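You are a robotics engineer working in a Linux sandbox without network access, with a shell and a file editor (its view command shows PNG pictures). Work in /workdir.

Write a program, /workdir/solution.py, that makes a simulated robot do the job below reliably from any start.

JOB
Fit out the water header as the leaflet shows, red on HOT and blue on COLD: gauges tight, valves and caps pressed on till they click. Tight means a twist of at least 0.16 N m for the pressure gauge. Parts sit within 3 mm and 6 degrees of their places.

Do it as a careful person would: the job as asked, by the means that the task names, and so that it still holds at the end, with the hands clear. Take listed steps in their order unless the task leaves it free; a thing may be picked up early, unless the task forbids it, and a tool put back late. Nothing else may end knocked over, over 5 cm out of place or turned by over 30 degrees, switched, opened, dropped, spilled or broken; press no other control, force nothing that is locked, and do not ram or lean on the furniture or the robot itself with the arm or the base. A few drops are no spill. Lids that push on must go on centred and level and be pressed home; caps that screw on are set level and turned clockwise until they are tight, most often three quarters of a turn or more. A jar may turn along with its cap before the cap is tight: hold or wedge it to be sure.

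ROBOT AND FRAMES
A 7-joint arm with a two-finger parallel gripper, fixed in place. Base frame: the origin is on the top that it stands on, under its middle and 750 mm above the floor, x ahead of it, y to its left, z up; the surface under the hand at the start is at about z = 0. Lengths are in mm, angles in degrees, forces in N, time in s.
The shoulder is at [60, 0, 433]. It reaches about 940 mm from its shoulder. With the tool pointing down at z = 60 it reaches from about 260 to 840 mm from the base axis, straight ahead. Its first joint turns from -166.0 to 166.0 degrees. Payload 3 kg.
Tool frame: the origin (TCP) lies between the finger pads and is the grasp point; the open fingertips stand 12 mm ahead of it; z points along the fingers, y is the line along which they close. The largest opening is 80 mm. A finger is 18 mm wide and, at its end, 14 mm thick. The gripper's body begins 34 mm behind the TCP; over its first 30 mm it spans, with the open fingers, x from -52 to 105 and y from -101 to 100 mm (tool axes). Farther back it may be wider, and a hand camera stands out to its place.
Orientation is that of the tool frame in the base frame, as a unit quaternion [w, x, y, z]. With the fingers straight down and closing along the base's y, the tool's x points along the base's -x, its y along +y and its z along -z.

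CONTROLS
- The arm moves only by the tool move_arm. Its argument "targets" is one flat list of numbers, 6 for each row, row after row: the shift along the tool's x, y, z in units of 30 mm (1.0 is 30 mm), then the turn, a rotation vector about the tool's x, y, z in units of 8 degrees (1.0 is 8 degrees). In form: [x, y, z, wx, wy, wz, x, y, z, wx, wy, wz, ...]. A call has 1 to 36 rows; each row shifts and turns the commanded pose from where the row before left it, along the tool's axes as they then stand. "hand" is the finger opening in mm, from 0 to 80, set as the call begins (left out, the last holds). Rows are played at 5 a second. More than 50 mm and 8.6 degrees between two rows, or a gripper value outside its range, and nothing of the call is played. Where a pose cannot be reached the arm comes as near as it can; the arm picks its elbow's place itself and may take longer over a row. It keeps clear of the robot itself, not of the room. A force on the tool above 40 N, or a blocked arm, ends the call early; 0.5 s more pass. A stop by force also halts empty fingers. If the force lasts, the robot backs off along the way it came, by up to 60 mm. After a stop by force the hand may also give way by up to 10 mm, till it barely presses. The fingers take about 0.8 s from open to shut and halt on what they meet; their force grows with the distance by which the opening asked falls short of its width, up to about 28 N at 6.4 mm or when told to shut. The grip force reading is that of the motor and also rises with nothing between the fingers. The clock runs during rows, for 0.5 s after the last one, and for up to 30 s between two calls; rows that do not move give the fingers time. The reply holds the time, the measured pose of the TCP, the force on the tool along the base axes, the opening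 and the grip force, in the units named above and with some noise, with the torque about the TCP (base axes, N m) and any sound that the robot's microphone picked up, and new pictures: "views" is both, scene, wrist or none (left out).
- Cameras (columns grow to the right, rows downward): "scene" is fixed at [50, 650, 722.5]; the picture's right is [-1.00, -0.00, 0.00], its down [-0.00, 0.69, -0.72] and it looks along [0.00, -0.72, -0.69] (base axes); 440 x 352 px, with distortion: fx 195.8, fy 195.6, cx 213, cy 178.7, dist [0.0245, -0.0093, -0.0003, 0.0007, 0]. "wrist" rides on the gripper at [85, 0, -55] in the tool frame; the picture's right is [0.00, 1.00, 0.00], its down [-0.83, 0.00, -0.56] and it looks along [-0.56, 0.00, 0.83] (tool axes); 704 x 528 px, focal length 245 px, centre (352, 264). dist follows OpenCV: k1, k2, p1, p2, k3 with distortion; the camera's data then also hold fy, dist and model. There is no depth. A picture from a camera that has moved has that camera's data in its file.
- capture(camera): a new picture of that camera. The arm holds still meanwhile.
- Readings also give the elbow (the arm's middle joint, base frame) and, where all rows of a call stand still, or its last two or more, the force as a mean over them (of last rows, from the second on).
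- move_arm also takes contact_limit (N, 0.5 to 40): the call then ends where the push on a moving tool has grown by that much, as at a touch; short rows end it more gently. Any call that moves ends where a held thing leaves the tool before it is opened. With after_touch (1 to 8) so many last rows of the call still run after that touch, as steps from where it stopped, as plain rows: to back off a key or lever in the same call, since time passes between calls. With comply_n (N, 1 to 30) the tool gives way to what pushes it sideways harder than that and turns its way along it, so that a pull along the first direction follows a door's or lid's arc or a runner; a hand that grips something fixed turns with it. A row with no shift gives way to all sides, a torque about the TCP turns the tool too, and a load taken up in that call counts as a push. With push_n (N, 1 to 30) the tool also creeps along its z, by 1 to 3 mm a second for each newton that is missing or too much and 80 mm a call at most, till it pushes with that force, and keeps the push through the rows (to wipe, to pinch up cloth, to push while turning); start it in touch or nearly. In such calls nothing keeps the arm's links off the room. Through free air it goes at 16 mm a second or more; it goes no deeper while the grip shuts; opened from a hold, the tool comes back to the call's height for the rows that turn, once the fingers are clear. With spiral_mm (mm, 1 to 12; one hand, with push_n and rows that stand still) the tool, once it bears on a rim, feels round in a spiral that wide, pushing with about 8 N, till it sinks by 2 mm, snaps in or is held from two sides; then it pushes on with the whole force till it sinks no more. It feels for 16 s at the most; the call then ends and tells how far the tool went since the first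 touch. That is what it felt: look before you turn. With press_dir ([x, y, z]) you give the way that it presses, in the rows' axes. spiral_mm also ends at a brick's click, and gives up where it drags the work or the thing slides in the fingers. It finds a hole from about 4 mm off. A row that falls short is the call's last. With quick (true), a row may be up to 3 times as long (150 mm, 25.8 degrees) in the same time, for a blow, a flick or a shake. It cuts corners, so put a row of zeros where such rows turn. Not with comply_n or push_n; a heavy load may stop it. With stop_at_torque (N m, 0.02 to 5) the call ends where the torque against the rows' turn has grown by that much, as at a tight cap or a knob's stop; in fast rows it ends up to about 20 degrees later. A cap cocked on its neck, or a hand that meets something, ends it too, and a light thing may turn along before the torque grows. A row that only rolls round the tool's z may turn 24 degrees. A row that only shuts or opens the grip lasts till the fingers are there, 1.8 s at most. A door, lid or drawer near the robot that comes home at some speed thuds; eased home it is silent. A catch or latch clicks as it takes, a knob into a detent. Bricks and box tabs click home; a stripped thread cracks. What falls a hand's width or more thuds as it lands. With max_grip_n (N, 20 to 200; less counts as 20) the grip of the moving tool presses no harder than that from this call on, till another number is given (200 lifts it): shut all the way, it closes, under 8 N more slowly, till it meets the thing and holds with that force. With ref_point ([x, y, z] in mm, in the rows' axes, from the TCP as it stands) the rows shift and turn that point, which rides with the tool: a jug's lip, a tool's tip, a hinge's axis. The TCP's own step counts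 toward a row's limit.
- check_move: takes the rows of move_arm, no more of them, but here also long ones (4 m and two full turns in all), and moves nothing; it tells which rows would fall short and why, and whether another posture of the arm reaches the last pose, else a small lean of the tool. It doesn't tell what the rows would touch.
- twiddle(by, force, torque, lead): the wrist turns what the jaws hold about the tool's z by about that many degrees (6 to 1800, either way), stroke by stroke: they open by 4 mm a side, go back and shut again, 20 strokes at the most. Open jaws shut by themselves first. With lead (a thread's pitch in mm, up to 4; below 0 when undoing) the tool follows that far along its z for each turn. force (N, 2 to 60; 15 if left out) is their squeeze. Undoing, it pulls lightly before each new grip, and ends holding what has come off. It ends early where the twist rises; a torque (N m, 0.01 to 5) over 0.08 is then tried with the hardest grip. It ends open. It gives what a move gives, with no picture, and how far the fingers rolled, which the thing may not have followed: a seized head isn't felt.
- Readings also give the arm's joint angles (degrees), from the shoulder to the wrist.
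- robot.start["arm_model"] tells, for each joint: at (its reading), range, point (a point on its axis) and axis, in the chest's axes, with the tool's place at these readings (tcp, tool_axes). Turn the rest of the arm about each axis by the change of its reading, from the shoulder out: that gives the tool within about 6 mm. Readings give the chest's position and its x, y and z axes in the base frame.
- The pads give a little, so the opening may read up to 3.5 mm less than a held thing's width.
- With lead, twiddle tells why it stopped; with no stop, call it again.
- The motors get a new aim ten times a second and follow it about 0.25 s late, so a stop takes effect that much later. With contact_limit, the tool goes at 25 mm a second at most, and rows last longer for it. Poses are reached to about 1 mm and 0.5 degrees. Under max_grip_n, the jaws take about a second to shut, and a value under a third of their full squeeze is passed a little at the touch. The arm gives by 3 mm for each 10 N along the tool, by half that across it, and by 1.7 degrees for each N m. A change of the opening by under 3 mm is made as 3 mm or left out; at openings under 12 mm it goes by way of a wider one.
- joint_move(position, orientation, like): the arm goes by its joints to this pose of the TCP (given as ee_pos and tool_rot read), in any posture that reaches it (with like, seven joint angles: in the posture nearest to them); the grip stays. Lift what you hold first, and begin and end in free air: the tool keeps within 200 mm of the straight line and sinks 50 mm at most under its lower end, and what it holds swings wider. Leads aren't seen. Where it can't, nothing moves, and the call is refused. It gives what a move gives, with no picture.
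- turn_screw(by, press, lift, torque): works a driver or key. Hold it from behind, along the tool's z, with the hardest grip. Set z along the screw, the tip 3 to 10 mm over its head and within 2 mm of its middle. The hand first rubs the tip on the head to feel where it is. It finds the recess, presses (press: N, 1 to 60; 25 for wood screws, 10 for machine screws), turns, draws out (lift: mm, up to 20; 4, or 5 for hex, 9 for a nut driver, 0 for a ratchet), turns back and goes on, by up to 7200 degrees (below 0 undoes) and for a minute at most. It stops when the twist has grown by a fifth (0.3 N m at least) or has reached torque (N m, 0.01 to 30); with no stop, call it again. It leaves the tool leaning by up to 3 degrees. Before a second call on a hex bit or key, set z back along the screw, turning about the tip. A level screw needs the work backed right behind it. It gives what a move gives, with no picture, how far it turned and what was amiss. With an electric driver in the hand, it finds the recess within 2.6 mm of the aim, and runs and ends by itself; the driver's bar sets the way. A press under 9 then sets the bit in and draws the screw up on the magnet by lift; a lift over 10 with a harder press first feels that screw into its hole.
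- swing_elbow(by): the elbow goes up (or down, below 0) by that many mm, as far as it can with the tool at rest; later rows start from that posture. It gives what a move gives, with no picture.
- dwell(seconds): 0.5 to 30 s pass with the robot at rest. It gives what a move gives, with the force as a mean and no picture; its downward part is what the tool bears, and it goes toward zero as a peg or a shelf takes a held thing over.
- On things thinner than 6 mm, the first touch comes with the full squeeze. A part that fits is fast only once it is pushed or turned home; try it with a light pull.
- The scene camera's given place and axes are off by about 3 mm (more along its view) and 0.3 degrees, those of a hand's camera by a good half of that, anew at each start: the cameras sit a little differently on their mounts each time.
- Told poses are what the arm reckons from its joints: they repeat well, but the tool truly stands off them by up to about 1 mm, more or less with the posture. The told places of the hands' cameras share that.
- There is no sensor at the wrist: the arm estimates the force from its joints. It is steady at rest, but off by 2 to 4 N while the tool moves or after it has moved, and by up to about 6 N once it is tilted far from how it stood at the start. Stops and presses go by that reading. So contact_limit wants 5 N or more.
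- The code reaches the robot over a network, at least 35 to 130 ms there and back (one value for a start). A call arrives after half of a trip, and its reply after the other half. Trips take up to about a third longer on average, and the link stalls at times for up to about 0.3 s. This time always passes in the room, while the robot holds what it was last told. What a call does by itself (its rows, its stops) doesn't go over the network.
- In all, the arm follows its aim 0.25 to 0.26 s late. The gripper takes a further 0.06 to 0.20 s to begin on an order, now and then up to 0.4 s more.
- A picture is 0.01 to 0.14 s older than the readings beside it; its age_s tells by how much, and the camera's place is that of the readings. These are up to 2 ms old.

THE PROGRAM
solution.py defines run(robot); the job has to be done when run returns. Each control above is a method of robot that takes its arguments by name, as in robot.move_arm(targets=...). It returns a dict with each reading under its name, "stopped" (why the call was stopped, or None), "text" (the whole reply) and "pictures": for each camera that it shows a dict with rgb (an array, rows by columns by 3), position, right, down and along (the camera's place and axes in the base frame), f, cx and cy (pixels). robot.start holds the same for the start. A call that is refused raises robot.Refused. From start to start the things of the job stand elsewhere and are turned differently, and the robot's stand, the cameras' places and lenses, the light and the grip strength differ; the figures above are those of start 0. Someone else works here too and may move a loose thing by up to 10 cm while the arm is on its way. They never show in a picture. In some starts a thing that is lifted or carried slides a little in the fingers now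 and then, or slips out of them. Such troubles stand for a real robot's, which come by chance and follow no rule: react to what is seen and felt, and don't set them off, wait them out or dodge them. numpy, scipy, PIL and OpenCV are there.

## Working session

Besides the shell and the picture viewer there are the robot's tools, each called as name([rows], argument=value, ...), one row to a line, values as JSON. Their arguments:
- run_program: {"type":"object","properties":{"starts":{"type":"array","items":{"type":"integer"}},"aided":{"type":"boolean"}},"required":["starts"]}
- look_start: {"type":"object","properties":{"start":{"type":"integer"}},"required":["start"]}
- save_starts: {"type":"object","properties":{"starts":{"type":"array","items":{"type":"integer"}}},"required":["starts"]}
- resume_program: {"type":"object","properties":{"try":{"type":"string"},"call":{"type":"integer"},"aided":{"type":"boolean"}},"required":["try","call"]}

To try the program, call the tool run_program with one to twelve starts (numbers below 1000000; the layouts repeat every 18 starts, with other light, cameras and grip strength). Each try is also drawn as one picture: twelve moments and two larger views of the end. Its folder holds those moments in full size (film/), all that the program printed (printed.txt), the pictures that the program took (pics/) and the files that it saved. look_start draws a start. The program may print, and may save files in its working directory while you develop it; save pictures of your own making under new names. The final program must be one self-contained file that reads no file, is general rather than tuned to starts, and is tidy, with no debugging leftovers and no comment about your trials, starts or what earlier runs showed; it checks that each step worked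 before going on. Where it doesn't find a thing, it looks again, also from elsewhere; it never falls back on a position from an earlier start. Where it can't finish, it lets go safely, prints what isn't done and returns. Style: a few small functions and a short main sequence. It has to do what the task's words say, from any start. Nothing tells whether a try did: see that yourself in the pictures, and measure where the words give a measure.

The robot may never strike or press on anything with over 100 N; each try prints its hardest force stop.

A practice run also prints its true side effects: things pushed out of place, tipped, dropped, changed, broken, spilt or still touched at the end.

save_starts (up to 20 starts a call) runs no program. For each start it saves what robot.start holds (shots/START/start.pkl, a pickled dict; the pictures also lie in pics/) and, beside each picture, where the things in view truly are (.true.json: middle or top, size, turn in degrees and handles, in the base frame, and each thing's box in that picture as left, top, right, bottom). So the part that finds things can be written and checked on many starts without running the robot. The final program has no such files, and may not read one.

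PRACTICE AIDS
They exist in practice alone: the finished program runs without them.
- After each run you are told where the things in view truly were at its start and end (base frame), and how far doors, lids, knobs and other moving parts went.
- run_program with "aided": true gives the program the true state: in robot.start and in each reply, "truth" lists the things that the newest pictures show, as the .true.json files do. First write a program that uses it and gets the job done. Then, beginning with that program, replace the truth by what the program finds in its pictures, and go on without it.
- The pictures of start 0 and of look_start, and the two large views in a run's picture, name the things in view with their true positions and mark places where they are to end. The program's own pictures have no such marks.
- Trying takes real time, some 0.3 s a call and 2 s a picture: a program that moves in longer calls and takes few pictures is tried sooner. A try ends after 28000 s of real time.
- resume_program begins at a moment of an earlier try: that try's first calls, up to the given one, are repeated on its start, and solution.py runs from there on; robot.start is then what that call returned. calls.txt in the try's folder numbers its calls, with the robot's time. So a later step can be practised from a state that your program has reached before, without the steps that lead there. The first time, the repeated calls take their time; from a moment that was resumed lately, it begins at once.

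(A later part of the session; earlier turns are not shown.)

```bash
cd /workdir; cat src/d_vision.py
```

```text
# ---------------------------------------------------------------- seeing

CAMERA_IN_TOOL = pose((85, 0, -55)) @ pose(turn=-Y * 34.22) @ pose(turn=Z * 90)
PAD_Z = 3.7


def ramp(value, zero, one):
    return np.clip((value - zero) / (one - zero), 0, 1)


def grey_of(pictures):
    """The colour that grey things have in these pictures."""
    colours = np.vstack([p["rgb"][::6, ::6].reshape(-1, 3) for p in pictures]) + 0.5
    colours = colours[(colours.min(1) > 0.65 * colours.max(1)) & (abs(colours.max(1) - 140) < 105)]
    return np.median(colours / colours.mean(1, keepdims=True), 0)


def paint_maps(rgb):
    """How much each pixel looks like each paint, from 0 to 1."""
    hue, sat, val = cv2.split(cv2.cvtColor(cv2.GaussianBlur(rgb, (0, 0), 0.7), cv2.COLOR_RGB2HSV))
    hue = (hue + 60) % 360 - 60
    lit = ramp(val, 0.04, 0.10)
    around = cv2.resize(cv2.medianBlur((val[::4, ::4] * 255).astype(np.uint8), 41), val.shape[::-1]) / 255

    def band(low, high, soft):
        return ramp(hue, low - soft, low + soft) * ramp(hue, high + soft, high - soft) * lit

    red = band(-25, 11, 3) * ramp(sat, 0.22, 0.5)
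    blue = band(200, 245, 10) * ramp(sat, 0.18, 0.42)
    brass = np.maximum(band(31, 65, 3) * ramp(sat, 0.42, 0.58), band(44, 68, 3) * ramp(sat, 0.15, 0.25) * ramp(val, 0.6, 0.8))
    copper = band(11, 28, 3) * ramp(sat, 0.4, 0.52)
    wood = band(24, 44, 3) * ramp(sat, 0.11, 0.19) * ramp(sat, 0.62, 0.5)
    black = ramp(val / (around + 0.01), 0.8, 0.5) * np.maximum(ramp(sat, 0.4, 0.25), ramp(val, 0.16, 0.1))
    white = ramp(val / (around + 0.01), 0.9, 1.25) * ramp(sat, 0.2, 0.1)
    return np.float32([red, blue, brass, copper, wood, black, white])


def finger_pieces(gap):
    """The pads and the fingers, in the tool frame."""
    def level(side, x, y0, y1, z):
        y0, y1 = sorted((side * (gap / 2 + y0), side * (gap / 2 + y1)))
        return np.array([[-x, y0, z], [x, y0, z], [x, y1, z], [-x, y1, z]], float)

    pieces = []
    for side in (-1, 1):
        pieces += [Piece(BLACK, level(side, 9, 0, 8, -5), level(side, 9, 0, 8, 12)),
                   Piece(WHITE, level(side, 9, 8, 14, -5), level(side, 9, 8, 14, 12)),
                   Piece(WHITE, level(side, 10.5, 16, 26.5, -25), level(side, 9, 7, 15, -5)),
                   Piece(WHITE, level(side, 10.5, 9, 26.5, -36), level(side, 10.5, 9, 26.5, -25))]
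    return pieces


class View:
    """One picture of the hand's camera; mount is that camera's offset from its told place."""

    def __init__(self, picture, gap, grey, mount=np.eye(4)):
        self.rgb = np.minimum(picture["rgb"] / (255 * grey), 1).astype(np.float32)
        self.focal, self.centre = picture["f"], np.array([picture["cx"], picture["cy"]]) - 0.5
        self.told = pose(picture["position"])
        self.told[:3, :3] = Rotation.from_matrix(
            np.c_[picture["right"], picture["down"], picture["along"]]).as_matrix()
        self.tool, self.gap = self.told @ inverse(CAMERA_IN_TOOL), gap
        self.paints = paint_maps(self.rgb)
        self.set_mount(mount)

    def set_mount(self, mount):
        """clear is where the hand does not hide the room; open is what no known thing explains."""
        self.camera = self.told @ mount
        hand = np.zeros(self.rgb.shape[:2], np.uint8)
        for piece in finger_pieces(self.gap) + [block(WHITE, (-24, 24), (-101, 101), (-64, -34))]:
            cv2.fillConvexPoly(hand, self.hull(piece, self.tool), 1, shift=3)
        hand[[0, -1]] = hand[:, [0, -1]] = 1
        self.clear = 1 - cv2.dilate(hand, np.ones((5, 5))).astype(np.float32)
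        self.open = self.clear.copy()

    def hide(self, shape, T):
        """Take out the pixels of a thing that stands in front of what is sought."""
        mask = np.zeros(self.rgb.shape[:2], np.uint8)
        for piece in shape.pieces:
            cv2.fillConvexPoly(mask, self.hull(piece, T), 1, shift=3)
        free = 1 - cv2.dilate(mask, np.ones((9, 9)))
        self.clear, self.open = self.clear * free, self.open * free

    def colourless(self):
        """This view with all that is red or blue closed, since it may stand in front of what is sought."""
        view = copy.copy(self)
        view.open = self.open * (cv2.dilate(self.paints[RED] + self.paints[BLUE], np.ones((3, 3))) < 0.3)
        return view

    def hull(self, piece, T):
        """The piece's outline in eighths of a pixel."""
        corners = np.clip(self.project(apply(T, piece.corners)), -3000, 3000)
        return cv2.convexHull(np.round(8 * corners).astype(np.int32))[:, 0]

    def window(self, hulls):
        corners = np.vstack(hulls) // 8
        low, high = (np.clip(c, 0, self.rgb.shape[1::-1]) for c in (corners.min(0) - 7, corners.max(0) + 8))
        return low.astype(np.int32), np.s_[low[1]:high[1], low[0]:high[0]]

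    def explain(self, shape, T):
        """Close the pixels that show this thing."""
        for piece in shape.pieces:
            hull = self.hull(piece, T)
            low, window = self.window([hull])
            mask = np.zeros(self.open[window].shape, np.uint8)
            if mask.size:
                cv2.fillConvexPoly(mask, hull - 8 * low, 1, shift=3)
                mask = cv2.dilate(mask, np.ones((5, 5))) & (self.paints[piece.paint][window] > 0.3)
                self.open[window] *= 1 - cv2.dilate(mask, np.ones((3, 3)))

    def cover(self, kind, T):
        """Pixels that show the thing's paints, open pixels that should, all of its pixels, and spill."""
        eye = apply(inverse(T), self.camera[:3, 3])
        pieces = sorted(kind.shape.pieces, key=lambda p: -np.linalg.norm(p.middle - eye))
        hulls = [self.hull(piece, T) for piece in pieces]
        low, window = self.window(hulls)
        free = self.open[window]
        if not free.size or apply(inverse(self.camera) @ T, kind.corners)[:, 2].min() < 10:
            return np.zeros(4)
        label = np.zeros(free.shape, np.uint8)
        for piece, hull in zip(pieces, hulls):
            cv2.fillConvexPoly(label, hull - 8 * low, piece.paint + 1, shift=3)
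        paints, inside = self.paints[(slice(None),) + window], np.minimum(label, 1)
        shown = sum((paints[p] * free)[label == p + 1].sum() for p in {piece.paint for piece in pieces})
        rim = cv2.dilate(inside, np.ones((9, 9))) - cv2.dilate(inside, np.ones((3, 3)))
        due, whole = (free * inside).sum(), cv2.contourArea(cv2.convexHull(np.vstack(hulls))) / 64
        return np.array([shown, due, whole, due * (paints[kind.paint] * free * rim).sum() / (rim.sum() + 1)])

    def project(self, points):
        p = apply(inverse(self.camera), points)
        return self.centre + self.focal * p[..., :2] / np.maximum(p[..., 2:], 1.0)

    def on_level(self, pixels, z):
        """Where the rays through pixels come down to a height."""
        pixels = (np.asarray(pixels, float) - self.centre) / self.focal
        rays = pixels @ self.camera[:3, :2].T + self.camera[:3, 2]
        return self.camera[:3, 3] + rays * (z - self.camera[2, 3]) / np.minimum(rays[..., 2:], -1e-3)


def sample(image, pixels):
    """The image's values at pixels (rows by columns by 2); zero outside."""
    return cv2.remap(image, np.clip(pixels, -9, 9999).astype(np.float32), None, cv2.INTER_LINEAR)


def sample_paints(view, paints, pixels):
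    out = np.zeros(pixels.shape[:2], np.float32)
    for paint in set(paints) - {NOTHING}:
        out[paints == paint] = sample(view.paints[paint], pixels[paints == paint])
    return out


def find_borders(view, shape, T, reach):
    """Seek the shape's borders within reach pixels of where pose T puts them."""
    points, out, inner, outer = shape.outline(apply(inverse(T), view.camera[:3, 3]), view.focal)
    pixels = view.project(apply(T, points))
    seen = sample(view.clear, pixels[None])[0] > 0.99
    points, out, inner, outer, pixels = (a[seen] for a in (points, out, inner, outer, pixels))
    if not len(points):
        return points, pixels, pixels, np.zeros(0)
    normal = unit(view.project(apply(T, points + 0.1 * out)) - pixels)
    along = np.cross(out, points - apply(inverse(T), view.camera[:3, 3]))
    along = unit(view.project(apply(T, points + 0.1 * unit(along))) - pixels)
    normal = unit(normal - along * (normal * along).sum(1, keepdims=True))
    steps = np.arange(-2 * reach - 6, 2 * reach + 7) / 2
    line = pixels[:, None] + normal[:, None] * steps[None, :, None]
    colour = sum(sample(view.rgb, line + along[:, None] * k) for k in (-1, 0, 1)) / 3
    change = np.zeros(line.shape[:2])
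    change[:, 1:-1] = np.linalg.norm(colour[:, 2:] - colour[:, :-2], axis=2)
    own, other = sample_paints(view, inner, line), sample_paints(view, outer, line)
    likely = np.roll(own, 4, 1) * (1 - np.roll(own, -4, 1))
    likely *= np.where(outer[:, None] == NOTHING, 1, 0.3 + 0.7 * np.roll(other, -4, 1))
    likely[inner == outer] = 0.7
    score = change * likely * np.exp(-0.5 * (steps / reach) ** 2) * (abs(steps) <= reach)
    rows, best = np.arange(len(points))[:, None], score.argmax(1)[:, None]
    near = np.clip(best + np.arange(-2, 3), 0, len(steps) - 1)
    near = np.clip(near[rows, change[rows, near].argmax(1)[:, None]] + np.arange(-3, 4), 0, len(steps) - 1)
    peak = np.maximum(change[rows, near] - 0.5 * change[rows, near].max(1, keepdims=True), 0) + 1e-9
    found = pixels + normal * ((peak * steps[near]).sum(1) / peak.sum(1))[:, None]
    return points, found, normal, ramp(score.max(1), 0.008, 0.04)


def nudged(T, frame, step):
    """T after a shift and a turn (six numbers) in the axes and about the origin of frame."""
    return frame @ pose(step[:3], step[3:]) @ inverse(frame) @ T


def misfit(view, borders, T):
    """Pixels by which the shape at T misses the borders found, weighted."""
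    points, found, normal, weight = borders
    return np.sqrt(weight) * ((view.project(apply(T, points)) - found) * normal).sum(1)


def agreement(view, shape, T):
    """The share of the shape's outline that the view shows within a pixel of where T puts it."""
    points, found, normal, weight = find_borders(view, shape, T, 4)
    return weight[abs(misfit(view, (points, found, normal, 1), T)) < 1].sum() / (len(points) + 10)


def adjust(views, shape, placed, slack, reaches):
    """The step, of about slack at most, with which placed(view, step) lays the shape on its borders."""
    step, slack = np.zeros(len(slack)), np.array(slack, float)
    for reach in reaches:
        borders = [find_borders(view, shape, placed(view, step * slack), reach) for view in views]

        def misses(s):
            return np.concatenate([misfit(v, b, placed(v, s * slack)) for v, b in zip(views, borders)])

        for _ in range(3):
            miss = misses(step)
            slope = np.array([misses(step + 1e-3 * e) - miss for e in np.eye(len(step))]) / 1e-3
            trusted = slope / (1 + (4 * miss / reach) ** 2)
            step -= np.linalg.solve(trusted @ slope.T + np.eye(len(step)), trusted @ miss + step)
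    return step * slack


def fit(views, shape, guess, frame, slack, reaches=(8, 4, 2, 2)):
    """The pose near guess that the views show; slack is given in frame's axes."""
    return nudged(guess, frame, adjust(views, shape, lambda _, s: nudged(guess, frame, s), slack, reaches))


def calibrate(views, header):
    """The header's pose and the camera's mount, from views in which the camera sits as told."""
    def level(s):
        return header @ pose((s[0], s[1], 0), Z * s[2])

    def placed(view, s):
        return view.camera @ inverse(view.told @ pose(s[3:6], s[6:])) @ level(s)

    step = adjust(views, HEADER, placed, (5, 5, 1, 1, 1, 1.5, 0.1, 0.1, 0.1), (8, 5, 3, 2, 2))
    return level(step), pose(step[3:6], step[6:])


def match(views, shape, poses):
    """A quick test of many poses: the open pixels that show the shape's paints, and those that should."""
    dots, poses = shape.dots, np.array(poses)
    points = (poses[:, :3, :3] @ dots[:, :3].T + poses[:, :3, 3:]).transpose(2, 0, 1)
    normals = (poses[:, :3, :3] @ dots[:, 3:6].T).transpose(2, 0, 1)
    shown, due = np.zeros(len(poses)), np.zeros(len(poses))
    for view in views:
        back = view.camera[:3, 3] - points
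        depth = np.maximum(-back @ view.camera[:3, 2], 1)
        pixels = view.project(points)
        area = dots[0, 6] * np.maximum(np.einsum("ijk,ijk->ij", normals, back), 0) * view.focal ** 2 / depth ** 3
        area *= sample(view.open, pixels) * (depth > 20)
        shown += (area * sample_paints(view, dots[:, 7].astype(int), pixels)).sum(0)
        due += area.sum(0)
    return shown, due


def spots(view, paint, z, least):
    """Middles, at height z, of the patches of a paint that cover at least so many square mm."""
    mask = (view.paints[paint] * view.clear > 0.5).astype(np.uint8)
    _, _, stats, middles = cv2.connectedComponentsWithStats(cv2.morphologyEx(mask, cv2.MORPH_OPEN, np.ones((2, 2))))
    places = view.on_level(middles[1:], z)
    depth = (places - view.camera[:3, 3]) @ view.camera[:3, 2]
    area = stats[1:, cv2.CC_STAT_AREA] * (depth / view.focal) ** 2
    return places[(area > least) & (area < 12000) & (np.linalg.norm(places, axis=1) < 1000)]


def level_frame(T):
    return pose(T[:3, 3])


def find_header(views):
    """The header's pose from a red and a blue clamp side by side, or None."""
    guesses = []
    for view in views:
        for red, blue in itertools.product(spots(view, RED, 48, 250), spots(view, BLUE, 48, 250)):
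            if 60 < np.linalg.norm(red - blue) < 110:
                across = pose((red + blue) / 2 * [1, 1, 0], Z * (heading(red - blue) - 90))
                guesses += [across @ pose(turn=Z * turn) @ pose(-X * x)
                            for x in (117.5, -37.5) for turn in (-8, -4, 0, 4, 8)]
    if not guesses:
        return None
    shown, due = match(views, HEADER, guesses)
    best = guesses[np.argmax(shown - 0.4 * due)]
    best = fit(views, HEADER, best, level_frame(best), (20, 20, 1, 0.01, 0.01, 5), (10, 6, 3, 2))
    shown, due = match(views, HEADER, [best])
    return pose(best[:3, 3] * [1, 1, 0], Z * heading(best[:, 0])) if shown[0] > 0.4 * due[0] > 0 else None


def find_leaflet(views, header):
    """The pose of the leaflet's foot, from the step in brightness along its lower edge."""
    strip = np.dstack(np.meshgrid(np.arange(-130, 131, 6.0), np.arange(-45, 45.0), 0))
    best, found = 0.3, header @ pose((LEAFLET_X, 105, 0))
    for turn in np.arange(-9, 9.1, 0.5):
        T, steps = header @ pose((LEAFLET_X, 140, 0), Z * turn), np.zeros(len(strip))
        for view in views:
            pixels = view.project(apply(T, strip))
            if sample(view.clear, pixels).min() > 0.9:
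                light = np.log(sample(view.rgb, pixels).mean(2) + 0.02)
                steps += np.percentile(cv2.filter2D(light, -1, np.sign(np.arange(-5, 6))[:, None] / 5), 30, axis=1)
        if steps.max() > best:
            best, found = steps.max(), T @ pose(Y * (strip[steps.argmax(), 0, 1] - 7.5))
    return found
```

```bash
cd /workdir; cat src/e_scene.py
```

```text
# ---------------------------------------------------------------- where the things are

class Thing:
    def __init__(self, kind, T):
        self.kind, self.pose = kind, T

    @property
    def centre(self):
        return apply(self.pose, self.kind.middle)

    @property
    def tilt(self):
        return angle_between(self.pose[:3, 2], Z)

    @property
    def on_end(self):
        return abs(self.tilt - 90) > 80

    @property
    def points(self):
        return apply(self.pose, self.kind.shape.points)


def resting(kind, turned, at):
    """The pose, turned as given, with the middle over a point and the lowest corner at its height."""
    T = shifted(turned, at - apply(turned, kind.middle))
    return shifted(T, Z * (at[2] - apply(T, kind.corners)[:, 2].min()))


def come_to_rest(thing):
    """A thing that was let go on the bench, in the stance that it will take."""
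    kind, T = thing.kind, thing.pose
    tilt = min((tilt for tilt, _ in kind.stances), key=lambda tilt: abs(tilt - thing.tilt))
    turned = pose(turn=unit(np.cross(Z, T[:3, 2])) * (tilt - thing.tilt)) @ T
    return Thing(kind, resting(kind, turned, thing.centre * [1, 1, 0]))


def best_views(views, thing, count=3):
    """The views that show most of the thing."""
    sizes = np.array([view.cover(thing.kind, thing.pose)[1] for view in views])
    return [views[i] for i in np.argsort(-sizes)[:count] if sizes[i] > max(30, 0.1 * sizes.max())]


def judge(views, thing):
    """The share of the thing's open pixels that bear it out, their number, and the share in sight."""
    covers = np.array([view.cover(thing.kind, thing.pose) for view in views]).reshape(-1, 4)
    shown, due, _, spill = covers.sum(0)
    return (shown - 0.5 * spill) / (due + 1), due, max(covers[:, 1] / (covers[:, 2] + 30), default=0)


def gone(views, thing):
    """Whether views from above, with all known things explained, show something else in the thing's place."""
    _, due, in_sight = judge([v for v in views if angle_between(v.camera[:3, 3] - thing.centre, Z) < 62], thing)
    return in_sight > 0.6 and due > 100


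def find_lever(views, kind, T):
    """A valve's pose, rolled about its axis to where its lever shows."""
    def score(rolled):
        return sum(view.cover(kind, rolled)[:2] @ (1, -0.5) for view in views)

    return max((T @ pose(turn=Z * roll) for roll in range(0, 360, 12)), key=score)


def settle(views, thing, reaches=(8, 4, 2), rise=0.1):
    """Fit a thing's pose to the views; one that stands may be about rise higher or lower."""
    kind = thing.kind
    frame = pose(thing.centre, Z * heading(thing.pose[:, 2]))
    loose = len(views) > 1
    slack = (4, 4, rise, rise, rise, 8) if thing.on_end else (4, 4, 0.3 + loose, 10, 0.5 + 2 * loose, 6)
    T = thing.pose
    if kind in VALVES.values():
        T = find_lever(views, kind, fit(views, kind.shape, T, frame, slack, reaches[:1]))
    return Thing(kind, fit(views, kind.shape, T, frame, slack, reaches))


def climb(score, start, steps):
    """A local maximum of score, by ever smaller steps along each of the directions given."""
    best = score(start), start
    for scale in (1, 1, 0.5, 0.5, 0.25):
        for step in steps:
            best = max(best, *((score(s), s) for s in (best[1] + scale * step, best[1] - scale * step)), key=lambda b: b[0])
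    return best[1]


def likeness(view, thing):
    """How well a close view bears a thing out, by its edges and by its paints."""
    return agreement(view, thing.kind.shape, thing.pose) + judge([view], thing)[0]


def find_in_hand(view, kind, held):
    """A held part's pose in the tool frame; it may have slid down or swung between the pads."""
    shape, pads, before = kind.shape, view.tool @ pose(Z * PAD_Z), view.tool @ held

    def slid(by):
        return nudged(before, pads, (by[0], 0, by[1], 0, by[2], 0))

    def score(by):
        return view.cover(kind, slid(by)) @ (1, -0.5, 0, 0)

    def merit(T):
        return likeness(view, Thing(kind, T)) - 0.04 * (T is not kept) - 0.04 * (angle_between(T[:3, 2], before[:3, 2]) > 2)

    best = kept = fit([view], shape, before, pads, (1, 0.3, 0.5, 0.3, 1, 3), (10, 5, 3, 2))
    if agreement(view, shape, kept) < 0.8:
        ways = np.array([[2.5, 0, 0], [0, 3, 0], [0, 0, 6], [-2, 3, 0], [1, 0, -5], [1, 0, 5]])
        starts = [before] + [slid(climb(score, np.array([0, 3.0, swing]), ways)) for swing in range(-36, 37, 18)]
        fits = [fit([view], shape, T, pads, (4, 0.3, 4, 0.3, 6, 4), (10, 5, 3, 2, 2)) for T in starts]
        fits += [fit([view], shape, shifted(before, -Z * sunk), pads, (0.7, 0.3, 1.5, 0.3, 0.7, 3), (10, 5, 3, 2))
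                 for sunk in (3, 6, 9, 12)]
        best = max([kept, *fits], key=merit)
    print("   held" if best is kept else "   SLID", kind.name, (inverse(pads) @ best @ inverse(before) @ pads)[:3, 3], turn_between(pads, best @ inverse(before) @ pads), round(merit(kept), 2), round(merit(best), 2))  #DBG
    return inverse(view.tool) @ best


def rivals(view, thing):
    """A thing in each of its stances, placed so that the view would show it where it shows this one."""
    kind, floor = thing.kind, Z * max(0, thing.points[:, 2].min())
    for tilt, roll in kind.stances:
        for yaw in range(0, 360, 20) if tilt % 180 else [0]:
            rival = Thing(kind, resting(kind, pose(turn=Z * yaw) @ pose(turn=Y * tilt) @ pose(turn=Z * roll), floor))
            yield Thing(kind, shifted(rival.pose, view.on_level(view.project(thing.centre), rival.centre[2]) - rival.centre))


def closer_look(view, thing):
    """The thing as a close view shows it; it may lie otherwise than it seemed to from afar."""
    reaches = (12, 6, 3, 2)
    found = [settle([view], thing, reaches, 0.4)]
    if thing.kind in STUBS.values() and not thing.on_end:
        found.append(Thing(thing.kind, found[0].pose @ pose(Z * thing.kind.length, Y * 180)))
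    elif thing.kind not in STUBS.values() and agreement(view, thing.kind.shape, found[0].pose) < 0.62:
        others = sorted(rivals(view, thing), key=lambda rival: -view.cover(rival.kind, rival.pose) @ (1, -0.5, 0, 0))
        found += [settle([view], rival, reaches) for rival in others[:20 if thing.kind is CAP else 8]]
    print("   closer", round(likeness(view, found[0]), 2), round(max(likeness(view, t) for t in found), 2))  #DBG
    return max(found, key=lambda t: likeness(view, t) + 0.05 * (t is found[0]))


def find_on_seat(view, step):
    """The part that stands on a step's seat, at any depth from the mouth down, or None."""
    kind, fits = step.kind, []
    for rise in np.arange(0, step.mouth - step.seat[2, 3] + 2, 4):
        T = shifted(step.seat, Z * rise)
        if kind in VALVES.values():
            T = find_lever([view], kind, T)
        fits.append(fit([view], kind.shape, T, level_frame(T), (0.4, 0.4, 1.5, 0.7, 0.7, 8), (6, 3, 2)))
    thing = Thing(kind, max(fits, key=lambda T: agreement(view, kind.shape, T) - 0.004 * T[2, 3]))
    print("   on seat", round(judge([view], thing)[0], 2), round(judge([view], thing)[2], 2), round(agreement(view, kind.shape, thing.pose), 2))  #DBG
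    return thing if likeness(view, thing) > 0.95 else None


def sits_home(thing, step):
    lever = angle_between(thing.pose[:3, 0], step.seat[:3, 0]) if step.kind in VALVES.values() else 0
    return (thing.pose - step.seat)[2, 3] < 4 and lever < 3.5


class Scene:
    """The header, the parts fitted to it and the loose things on the bench."""

    def __init__(self, header, leaflet):
        self.header, self.fitted, self.loose, self.held = header, [], [], None
        self.furniture = np.vstack([apply(leaflet, LEAFLET.points), apply(header, BACK_SIGN.points), ROBOT_STAND.points])
        grid = np.dstack(np.meshgrid(np.arange(*BENCH_X, 4.0), np.arange(*BENCH_Y, 4.0), 0))
        self.floor = BOARD.corners[:, 2].max() * (abs(grid - BOARD.middle) < np.ptp(BOARD.corners, axis=0) / 2)[..., :2].all(2)
        self.grid = apply(header, grid) + Z * self.floor[..., None]
        self.bench = ~ROBOT_STAND.contains((self.grid + 80 * Z).reshape(-1, 3)).reshape(self.floor.shape)

    def obstacles(self, without=None):
        things = [thing.points for thing in self.fitted + self.loose if thing is not without]
        return np.vstack([self.furniture, apply(self.header, HEADER.points)] + things)

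    def missing(self, kind):
        return KIT[kind] - sum(thing.kind is kind for thing in self.fitted + self.loose + [self.held] if thing)

    def seeds(self, views, paint, height, size):
        """Points of the bench over which the views show a paint at that height."""
        points, votes, weights = self.grid + Z * height, 0, 1e-3
        for view in views:
            pixels = view.project(points)
            weight = sample(view.open, pixels) * (300 / np.linalg.norm(points - view.camera[:3, 3], axis=2)) ** 4
            votes, weights = votes + weight * sample(view.paints[paint], pixels), weights + weight
        votes = cv2.blur(votes / weights, (size, size)) * self.bench
        order = np.argsort(-votes, axis=None)[:min(600, (votes > 0.4).sum())]
        return self.grid.reshape(-1, 3)[order]

    def guesses(self, views, kind, tilt, roll):
        """Likely things of one kind in one stance, no two of them at the same place."""
        headings = range(0, 360, 15) if tilt % 180 else range(0, 180, 10) if kind is RACK else (0,)
        turns = [resting(kind, pose(turn=Z * a) @ pose(turn=Y * tilt) @ pose(turn=Z * roll), 0 * Z) for a in headings]
        height = apply(turns[0], kind.middle)[2] if kind not in (GAUGE, RACK) else kind.length
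        paint = BLACK if kind is GAUGE and tilt else kind.paint
        seeds = self.seeds(views, paint, height, 9 if kind in (GAUGE, RACK) else 3)
        poses = np.repeat([turns], len(seeds), axis=0)
        poses[..., :3, 3] += seeds[:, None]
        poses, found = poses.reshape(-1, 4, 4), []
        if len(poses):
            shown, due = match(views, kind.shape, poses)
            centres, score = poses[:, :3] @ np.r_[kind.middle, 1], (shown - 0.45 * due) * (due > 40)
            while score.max() > 0 and len(found) < 2 * self.missing(kind) + 1:
                found.append(Thing(kind, poses[score.argmax()]))
                score[np.linalg.norm(centres - found[-1].centre, axis=1) < max(20, kind.width)] = 0
        return found

    def admit(self, views, things, least):
        """Enter the things that the views bear out, the best first, each pixel for one of them only."""
        def merit(thing):
            share, due, _ = judge(views, thing)
            return (share - 0.3) * due

        for thing in sorted(things, key=merit, reverse=True):
            share, _, in_sight = judge(views, thing)
            if 0.4 < share <= least and any(agreement(view, thing.kind.shape, thing.pose) > 0.75 for view in views):
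                share = 1
            dots = apply(thing.pose, thing.kind.shape.dots[:, :3])
            clash = any(other.kind.shape.contains(apply(inverse(other.pose), dots)).mean() > 0.33
                        for other in self.loose + self.fitted)
            if share > least and in_sight > 0.3 and not clash and self.missing(thing.kind) > 0:
                self.loose.append(thing)
                for view in views:
                    view.explain(thing.kind.shape, thing.pose)

    def seek(self, views, kind, usual):
        """Seek things of a kind: as they are laid out, or else in any stance."""
        if kind is RACK:
            views = [view.colourless() for view in views]
        if kind in STUBS.values():
            holes = [rack.pose @ pose(hole) for rack in self.loose if rack.kind is RACK for hole in HOLES]
            self.admit(views, [Thing(kind, hole) for hole in holes], 0.55)
        stances = kind.stances if not usual else kind.stances[:2 if kind in VALVES.values() else kind not in STUBS.values()]
        things = [thing for stance in stances if self.missing(kind) > 0 for thing in self.guesses(views, kind, *stance)]
        things = [settle(best, thing) for thing in things if (best := best_views(views, thing))]
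        self.admit(views, things, 0.65 if usual else 0.6)

    def explain(self, views):
        for view in views:
            view.explain(HEADER, self.header)
            view.explain(ROBOT_STAND, np.eye(4))
            for thing in self.fitted + self.loose:
                view.explain(thing.kind.shape, thing.pose)

    def update(self, views):
        """Forget the things that are no longer where they were, and seek those that are missing."""
        self.explain(views)
        self.loose = [thing for thing in self.loose if not gone(views, thing)]
        for usual, kind in itertools.product((True, False), KIT):
            if self.missing(kind) > 0:
                self.seek(views, kind, usual)
                self.explain(views if kind is RACK else [])

    def recheck(self, view, thing):
        """Update the scene from a close view; returns the thing as it is now, if it is still about there."""
        self.loose.remove(thing)
        self.explain([view])
        self.admit([view], [closer_look(view, thing)], 0.6)
        self.update([view])
        return next((t for t in self.loose if t.kind is thing.kind and np.linalg.norm(t.centre - thing.centre) < 8
                     and angle_between(t.pose[:3, 2], thing.pose[:3, 2]) < 12), None)
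```

```bash
cd /workdir; cat src/f_arm.py src/g_plan.py
```

```text
# ---------------------------------------------------------------- the arm

STRAIGHT_ELBOW = 32


class Trouble(Exception):
    """A step did not go as it should."""


class Chain:
    """The arm's kinematics, for many postures at once."""

    def __init__(self, start):
        model, chest = start["arm_model"], pose(start["chest position"])
        chest[:3, :3] = np.transpose(start["chest axes"])
        self.zero, (self.low, self.high) = np.array(model["at"]), np.transpose(model["range"])
        self.points, self.axes = apply(chest, model["point"]), unit(model["axis"] @ chest[:3, :3].T)
        self.tool = pose(model["tcp"])
        self.tool[:3, :3] = Rotation.from_matrix(np.transpose(model["tool_axes"])).as_matrix()
        self.tool, self.shoulder = chest @ self.tool, self.points[0] * [1, 1, 0]

    def forward(self, joints):
        """The tool's poses, and the joints' points and axes."""
        T, points, axes = np.tile(np.eye(4), (len(joints), 1, 1)), [], []
        for point, axis, angles in zip(self.points, self.axes, np.radians(joints - self.zero).T):
            points.append(T[:, :3, :3] @ point + T[:, :3, 3])
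            axes.append(T[:, :3, :3] @ axis)
            link = np.tile(np.eye(4), (len(joints), 1, 1))
            link[:, :3, :3] = Rotation.from_rotvec(angles[:, None] * axis).as_matrix()
            link[:, :3, 3] = point - link[:, :3, :3] @ point
            T = T @ link
        return T @ self.tool, np.stack(points, 1), np.stack(axes, 1)

    def solve(self, goals, like=None):
        """Postures for tool poses, and the degrees that each has to spare (below 0: out of reach)."""
        goals = np.array(goals)
        bearings = heading((goals[:, :3, 3] - 200 * goals[:, :3, 2] - self.shoulder).T)
        joints = np.tile([0, 20, 0, 120, 0, 40, 0.0] if like is None else like, (len(goals), 1))
        if like is None:
            joints[:, 0], joints[:, 6] = bearings, wrapped(bearings - heading(-goals[:, :3, 0].T))
        round_the_mast = np.outer(60 * ramp((bearings + 135) % 360 - 135, 85, 135), np.eye(7)[2])
        for turn in range(30):
            tools, points, axes = self.forward(joints)
            swing = Rotation.from_matrix(goals[:, :3, :3] @ tools[:, :3, :3].transpose(0, 2, 1)).as_rotvec()
            miss = np.c_[(goals - tools)[:, :3, 3] / 300, swing]
            J = np.dstack([np.cross(axes, tools[:, None, :3, 3] - points) / 300, axes]).transpose(0, 2, 1)
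            drift = np.radians(round_the_mast - joints) * [0, 0, 0.5, 0, 0.05, 0, 0] * (turn < 24)
            rest = miss - (J @ drift[..., None])[..., 0]
            step = drift + (J.transpose(0, 2, 1) @ np.linalg.solve(
                J @ J.transpose(0, 2, 1) + 1e-3 * np.eye(6), rest[..., None]))[..., 0]
            joints += np.degrees(step / np.maximum(1, 2 * abs(step).max(1, keepdims=True)))
        joints[:, 6] = wrapped(joints[:, 6] + 45) - 45
        spare = np.minimum(joints - self.low, self.high - joints)
        spare[:, 3] = np.minimum(spare[:, 3], joints[:, 3] - STRAIGHT_ELBOW)
        return joints, np.where(np.linalg.norm(miss, axis=1) < 0.003, spare.min(1), -99)


class Arm:
    """The robot's controls in terms of poses; aim is the pose that it was last told."""

    def __init__(self, robot):
        self.robot, self.chain, self.readings = robot, Chain(robot.start), dict(robot.start)
        self.aim, self.heard = self.pose, ""

    @property
    def pose(self):
        T = pose(self.readings["ee_pos"])
        T[:3, :3] = Rotation.from_quat(np.roll(self.readings["tool_rot"], -1)).as_matrix()
        return T

    @property
    def joints(self):
        return np.array(self.readings["joint angles"], float)

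    @property
    def gap(self):
        return self.readings["finger_gap"]

    @property
    def force(self):
        return self.readings["wrist_force"][2]

    def call(self, control, aim=None, **options):
        reply = getattr(self.robot, control)(**options)
        self.readings.update(reply)
        self.heard += str(reply.get("heard", ""))
        self.aim = self.aim if aim is None else aim
        if reply["stopped"] or not alike(self.aim, self.pose, 2, 1):
            self.aim = self.pose
        if "left the tool" in (reply["stopped"] or ""):
            raise Trouble("the part slipped out of the fingers")
        return reply

    def follow(self, path, step=45.0, **options):
        """Move through the poses; returns the last reply, which tells of a stop."""
        path = spaced([self.aim, *path], step)
        path.append(path[-1])
        rows = [np.r_[apply(inverse(A), B[:3, 3]) / 30, turn_between(A, B) / 8] for A, B in zip(path, path[1:])]
        for first in range(0, len(rows), 36):
            last = min(first + 36, len(rows))
            reply = self.call("move_arm", path[last], targets=np.ravel(rows[first:last]).tolist(), **options)
            if reply["stopped"]:
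                break
        return reply

    def move(self, *path, **options):
        """A move through free air."""
        stopped = self.follow(path, **options)["stopped"]
        if stopped:
            raise Trouble(f"a move was stopped: {stopped}")
        if not alike(path[-1], self.pose, 5, 3):
            raise Trouble("a move fell short")

    def bear_on(self, by):
        """Shift the aim while the tool may be held back; returns the upward force on it."""
        aim = shifted(self.aim, by)
        if not self.follow([aim, aim])["stopped"]:
            self.aim = aim
        return self.force

    def reach(self, goal, joints):
        """Go by the joints to a pose in the given posture, in legs short enough to be taken straight."""
        postures = np.linspace(self.joints, joints, int(abs(joints - self.joints).max() / 65) + 2)[1:]
        for tool, posture in zip([*self.chain.forward(postures)[0][:-1], goal], postures):
            quaternion = np.roll(Rotation.from_matrix(tool[:3, :3]).as_quat(), 1)
            try:
                stopped = self.call("joint_move", tool, position=tool[:3, 3].tolist(), orientation=quaternion.tolist(),
                                    like=posture.tolist())["stopped"]
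            except self.robot.Refused as refusal:
                raise Trouble(f"a move was refused: {refusal}") from None
            if stopped:
                raise Trouble(f"a move was stopped: {stopped}")

    def lift(self, goal):
        """Straight up; by the joints where the arm is folded so far that its elbow would swing out."""
        path = spaced([self.aim, goal], 60)[1:]
        postures = self.chain.solve(path, self.joints)[0]
        if postures[:, 3].max() < 150 or alike(self.aim, goal, 20, 5):
            self.move(goal)
        else:
            for tool, posture in zip(path, postures):
                self.reach(tool, posture)

    def picture(self):
        return self.call("capture", camera="wrist")["pictures"]["wrist"]

    def grip(self, opening):
        self.call("move_arm", targets=[0.0] * 6, hand=float(opening))
        return self.gap


# ---------------------------------------------------------------- planning

NEVER = np.inf
ABOVE_ALL = 395


class Field:
    """Distances from some pieces, up to 24 mm, on a grid."""

    def __init__(self, pieces, cell):
        self.corners = np.vstack([piece.corners for piece in pieces])
        self.cell, self.low = cell, self.corners.min(0) - 25
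        axes = [np.arange(low, high + 25 + cell, cell, np.float32) for low, high in zip(self.low, self.corners.max(0))]
        x, y, z = np.meshgrid(*axes, indexing="ij", sparse=True)
        self.values = np.float32(24)
        for piece in pieces:
            faces = np.float32(np.c_[piece.normals, piece.offsets])
            outside = functools.reduce(np.maximum, (a * x + b * y + c * z - d for a, b, c, d in faces))
            self.values = np.minimum(self.values, outside)

    def __call__(self, *coordinates):
        return self.values[tuple(np.clip((c - np.float32(low)) / self.cell + 0.5, 0, size - 1).astype(np.int32)
                                 for c, low, size in zip(coordinates, self.low, self.values.shape))]


FINGER = Field(finger_pieces(0)[4:], 0.7)
BODY = Field([taper(((-25, 25), (-100, 101), -104), ((-19, 19), (-101, 101), -35)),
              taper(((-33, 33), (-35, 35), -106), ((-20, 20), (-35, 35), -35)),
              block(BLACK, (-52, -20), (-16, 16), (-82, -45)),
              taper(((-14, 14), (-14, 14), -25), ((-14, 14), (-14, 14), 1), CAMERA_IN_TOOL),
              taper(((20, 40), (-6, 6), -96), ((72, 92), (-6, 6), -68)),
              drum(WHITE, -170, -106, 46, sides=16),
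              block(WHITE, (-33, 33), (-90, 0), (-145, -104)), block(WHITE, (-8, 8), (0, 104), (-120, -60))], 2.0)


def hand_room(tools, gap, points):
    """For each tool pose, how far the fingers and the gripper's body keep from the points."""
    rooms = []
    points = np.float32(np.r_[points, [[0, 0, -999]]].T)
    for T in np.float32(tools):
        x, y, z = T[:3, :3].T @ (points - T[:3, 3:])
        near = (abs(x - 25) < 105) & (abs(y) < 125) & (abs(z + 80) < 116)
        x, y, z = x[near], y[near], z[near]
        rooms.append((FINGER(x, abs(y) - gap / 2, z).min(initial=24), BODY(x, y, z).min(initial=24)))
    return np.transpose(rooms)


class Planner:
    """Rates the poses of the hand among the things of the scene, but for one that it handles."""

    def __init__(self, chain, scene, without=None, coming=()):
        self.chain, self.scene = chain, scene
        self.points = np.vstack([scene.obstacles(without), *(thing.points for thing in coming)])
        self.tree = cKDTree(self.points[::2], balanced_tree=False)

    def near(self, tools):
        places = np.asarray(tools)[:, :3, 3]
        return self.points[((self.points > places.min(0) - (200, 200, 90)) & (self.points < places.max(0) + 220)).all(1)]

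    def arm_room(self, joints):
        """How far the wrist and the forearm keep from the bench and all on it."""
        tools, points, axes = self.chain.forward(joints)
        wrist, elbow, side, tcp, back = points[:, 5], points[:, 3], axes[:, 5], tools[:, :3, 3], -tools[:, :3, 2]
        balls = ((tcp + back * 180, 52), (tcp + back * 210, 60), (wrist, 65), (wrist + 60 * side, 60),
                 (wrist - 60 * side, 60), (0.7 * wrist + 0.3 * elbow, 105), (0.4 * wrist + 0.6 * elbow, 95))
        return np.min([np.minimum(self.tree.query(centre, distance_upper_bound=150)[0], centre[:, 2]) - radius
                       for centre, radius in balls], axis=0)

    def costs(self, tools, gap):
        """How tight and how awkward each tool pose is."""
        def tight(room, least, ample):
            return np.where(room < least, NEVER, 6 * ramp(room, ample, least) ** 2)

        fingers, body = hand_room(tools, gap, self.near(tools))
        costs = tight(fingers, 1.2, 9) + tight(body, 3, 18)
        free = costs < NEVER
        if free.any():
            joints, spare = self.chain.solve(np.concatenate([pose(Z * up) @ np.array(tools)[free] for up in (0, 70, 150)]))
            joints, (there, above, far_above) = joints[:free.sum()], spare.reshape(3, -1)
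            costs[free] += (tight(self.arm_room(joints), 2, 30) + tight(np.minimum(there, above), 1.5, 20)
                            + 4 * ramp(far_above, 8, 0) + 3 * ramp(abs(joints[:, 6] + 45), 110, 160))
        return costs

    def room(self, tools, gap, load):
        """How far the hand and the points of its load keep from everything, over all the poses."""
        carried = np.vstack([apply(T, load) for T in tools])
        return min(hand_room(tools, gap, self.near(tools)).min(), carried[:, 2].min(),
                   self.tree.query(carried, distance_upper_bound=30)[0].min())

    def raised(self, tool, height, like=None):
        """The tool at a height, drawn outward if the arm cannot fold so far; also its posture and what that has to spare."""
        outward = unit((tool[:3, 3] - self.chain.shoulder) * [1, 1, 0])
        tools = [shifted(tool, Z * max(0, height - tool[2, 3]) + outward * by) for by in (0, 25, 50, 75, -30, -60)]
        joints, spare = self.chain.solve(tools, like)
        best = np.argmax(np.minimum(spare, 3))
        return tools[best], joints[best], spare[best]

    def route(self, start, joints, goal, gap, load):
        """The lowest clear way across for the hand and its load: its two ends, and the posture at the second."""
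        for height in range(int(min(start[2, 3], goal[2, 3])), 460, 25):
            up, first, _ = self.raised(start, height, joints) if height > start[2, 3] else (start, joints, 0)
            over, last, spare = self.raised(goal, height)
            steps = np.linspace(first, last, int(abs(last - first).max() / 2) + 2)
            slants = [spaced([low, high], 8)[1:] for low, high in ((start, up), (goal, over)) if (low != high)[:2, 3].any()]
            if spare > 0 and all(self.room(slant, gap, load) > 5 for slant in slants):
                if height > ABOVE_ALL or (self.room(self.chain.forward(steps)[0], gap, load) > 16
                                          and self.arm_room(steps).min() > 6):
                    return up, over, last
        raise Trouble("no clear way for the hand")


def headroom(tool, gap):
    """How far the hand may come down before it is too near the bench."""
    finger = FINGER.corners + Y * gap / 2
    return min(apply(tool, np.r_[finger, finger * [1, -1, 1]])[:, 2].min() - 3, apply(tool, BODY.corners)[:, 2].min() - 6)


class Grasp:
    """A way to take a thing: the tool's pose, the opening, and the thing's pose in the hand.
    Pads that come at it with a skew turn it as they shut."""

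    def __init__(self, thing, hold, yaw, pitch, roll=0, aside=0, play=18, skew=0):
        self.thing, self.way, kind = thing, (hold, yaw, pitch, roll, aside, play, skew), thing.kind
        self.pitch, self.roll, self.skew, endwise = pitch, roll, skew, hold not in kind.holds
        self.width = kind.length if endwise else kind.width
        self.opening = min(self.width + play, 79)
        pads = apply(thing.pose, Z * hold)
        square = hand_pose(pads, yaw, pitch, roll) @ pose((aside, 0, -PAD_Z))
        tool = pose(pads, skew * unit(np.cross(thing.pose[:3, 2], square[:3, 1]))) @ shifted(square, -pads)
        rise = max(-headroom(tool, self.opening), 0 if thing.on_end else 2.5)
        self.tool, self.held = shifted(tool, Z * rise), inverse(shifted(square, Z * rise)) @ thing.pose
        self.cost = abs(pitch) / 15 + abs(roll) / 6 + abs(aside) / 2 + max(18 - play, 0) / 5 + abs(skew) / 3
        self.cost += 3 if endwise else 0.3 * kind.holds.index(hold)
        for T, half in ((self.held, self.width / 2 + 2), (inverse(self.tool) @ thing.pose, self.opening / 2 - 2)):
            x, y, z = apply(T, kind.shape.points).T
            if rise > 7 or z.min() < -30 or ((abs(x) < 9.5) & (abs(y) > half) & (z < 12.5)).any():
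                self.cost = NEVER

    @property
    def lean(self):
        return angle_between(self.held[:3, 2], -Z)

    @property
    def fit_for_seating(self):
        """Whether the part is held near its top, between the pads, and straight enough."""
        kind, pads = self.thing.kind, apply(inverse(self.held), Z * PAD_Z)
        lean, aside = (3, 2.6) if kind is GAUGE else (18, 7) if kind in VALVES.values() else (33, 7)
        return not self.skew and self.lean < lean and abs(pads[:2]).max() < aside and -8 < pads[2] - kind.holds[0] < 12


def ways_to_take(thing):
    """Lists of arguments for Grasp: the plain ones, those for cramped places, and the last resorts."""
    kind, along, pitches = thing.kind, heading(thing.pose[:, 2]), range(-45, 46, 15)
    product, skews = itertools.product, (-30, -20, -10, 10, 20, 30)
    if thing.on_end:
        holds, yaws = kind.holds[:1] if thing.tilt < 90 else kind.holds, heading(thing.pose[:, 0]) + np.arange(0, 360, 7.5)
        return (product(holds, yaws[::2], pitches), product(holds, yaws, pitches, [0], (-2.5, 0, 2.5), [10]),
                product(holds, yaws[::2], pitches, [0], [0], [20], () if kind in STUBS.values() else skews))
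    across = kind.holds, (along, along + 180), pitches
    endwise = [kind.length / 2] * (kind in (CAP, *VALVES.values())), (along - 90, along + 90), pitches
    return ([*product(*across), *product(*endwise)],
            [*product(*across, range(-16, 17, 8), (-2.5, 0, 2.5), [10]), *product(*endwise, [0], (-2.5, 0, 2.5), [10])],
            product(*across[:2], np.arange(-45, 46, 7.5), range(-16, 17, 8), [0], [24], skews))


def grasps(planner, thing):
    """The ways in which the hand can take a thing, the easiest first."""
    found = []
    for ways, enough in zip(ways_to_take(thing), (4, 13, NEVER)):
        fresh = [grasp for way in ways if (grasp := Grasp(thing, *way)).cost < NEVER]
        for opening in {grasp.opening for grasp in fresh}:
            batch = [grasp for grasp in fresh if grasp.opening == opening]
            for grasp, cost in zip(batch, planner.costs([grasp.tool for grasp in batch], opening)):
                grasp.cost += cost
        found += [grasp for grasp in fresh if grasp.cost < NEVER]
        if any(grasp.cost < enough for grasp in found):
            break
    return sorted(found, key=lambda grasp: grasp.cost)


def seating(planner, grasp, seat):
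    """The cost and the pose of the tool that best brings a part, held so, to its seat."""
    spins = [0] if grasp.thing.kind in VALVES.values() else range(0, 360, 15)
    tools = [seat @ pose(turn=Z * spin) @ inverse(grasp.held) for spin in spins]
    costs = planner.costs(tools, grasp.opening) + [angle_between(-T[:3, 0], planner.scene.header[:3, 1]) / 60 for T in tools]
    return costs.min(), tools[costs.argmin()]


def lowered(tool, kind, held, spot):
    """The tool, turned as it is, where the held thing touches the bench at a spot."""
    return resting(kind, tool @ held, spot) @ inverse(held)


def letting_go(grasp):
    """The cost and the pitch at which to set a thing down: upright if that can be, else lying."""
    kind, options = grasp.thing.kind, [(NEVER, 0)]
    upright = np.clip(heading(-grasp.held[[2, 0], 2]), -52, 52)
    for pitch in (upright, *range(-45, 46, 15)):
        tool = lowered(hand_pose(0 * Z, 0, pitch, grasp.roll), kind, grasp.held, 0 * Z)
        tilt = Thing(kind, tool @ grasp.held).tilt
        if headroom(tool, grasp.opening) > -1.5:
            if tilt < kind.sway:
                options.append((tilt / 5, pitch))
            elif abs(tilt - 90) < 20 and (pitch == grasp.pitch or grasp.thing.tilt > 110):
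                options.append((5 + abs(tilt - 90) / 5, pitch))
    return min(options)


def free_spots(planner, near):
    """Places on the bench with room around them and in easy reach, the best first."""
    grid = np.dstack(np.meshgrid(np.arange(BENCH_X[0] + 100, BENCH_X[1] - 100, 20), np.arange(BENCH_Y[0] + 100, -90, 20), 0))
    spots = apply(planner.scene.header, grid.reshape(-1, 3))
    room = cKDTree(planner.points[::3, :2]).query(spots[:, :2])[0]
    reach = np.linalg.norm(spots - planner.chain.shoulder, axis=1)
    costs = 6 * ramp(room, 130, 45) + (abs(reach - 480) / 130) ** 2 + np.linalg.norm(spots - near, axis=1) / 400
    costs[room < 45] = NEVER
    while costs.min() < NEVER:
        yield costs.min(), spots[costs.argmin()]
        costs[np.linalg.norm(spots - spots[costs.argmin()], axis=1) < 60] = NEVER


def landing(planner, grasp):
    """The tool pose at which to set a thing down so that it is easy to take again."""
    kind, pitch, options = grasp.thing.kind, letting_go(grasp)[1], [(NEVER, None)]
    for cost, spot in free_spots(planner, grasp.thing.centre):
        if cost > min(option[0] for option in options):
            break
        tools = [lowered(hand_pose(spot, yaw, pitch, grasp.roll), kind, grasp.held, spot) for yaw in range(0, 360, 15)]
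        things = [Thing(kind, tool @ grasp.held) for tool in tools]
        again = [hand_pose(apply(t.pose, Z * kind.holds[0]), *((heading(-t.pose[:, 0]), 0) if t.tilt < 45 else
                                                               (heading(t.pose[:, 2]), -45))) for t in things]
        turns = [np.linalg.norm(turn_between(grasp.tool, tool)) / 200 for tool in tools]
        options += zip(cost + planner.costs(tools, grasp.opening) + planner.costs(again, grasp.opening) + turns, tools)
    cost, tool = min(options, key=lambda option: option[0])
    if cost == NEVER:
        raise Trouble(f"no room to set the {kind.name} down")
    return tool
```

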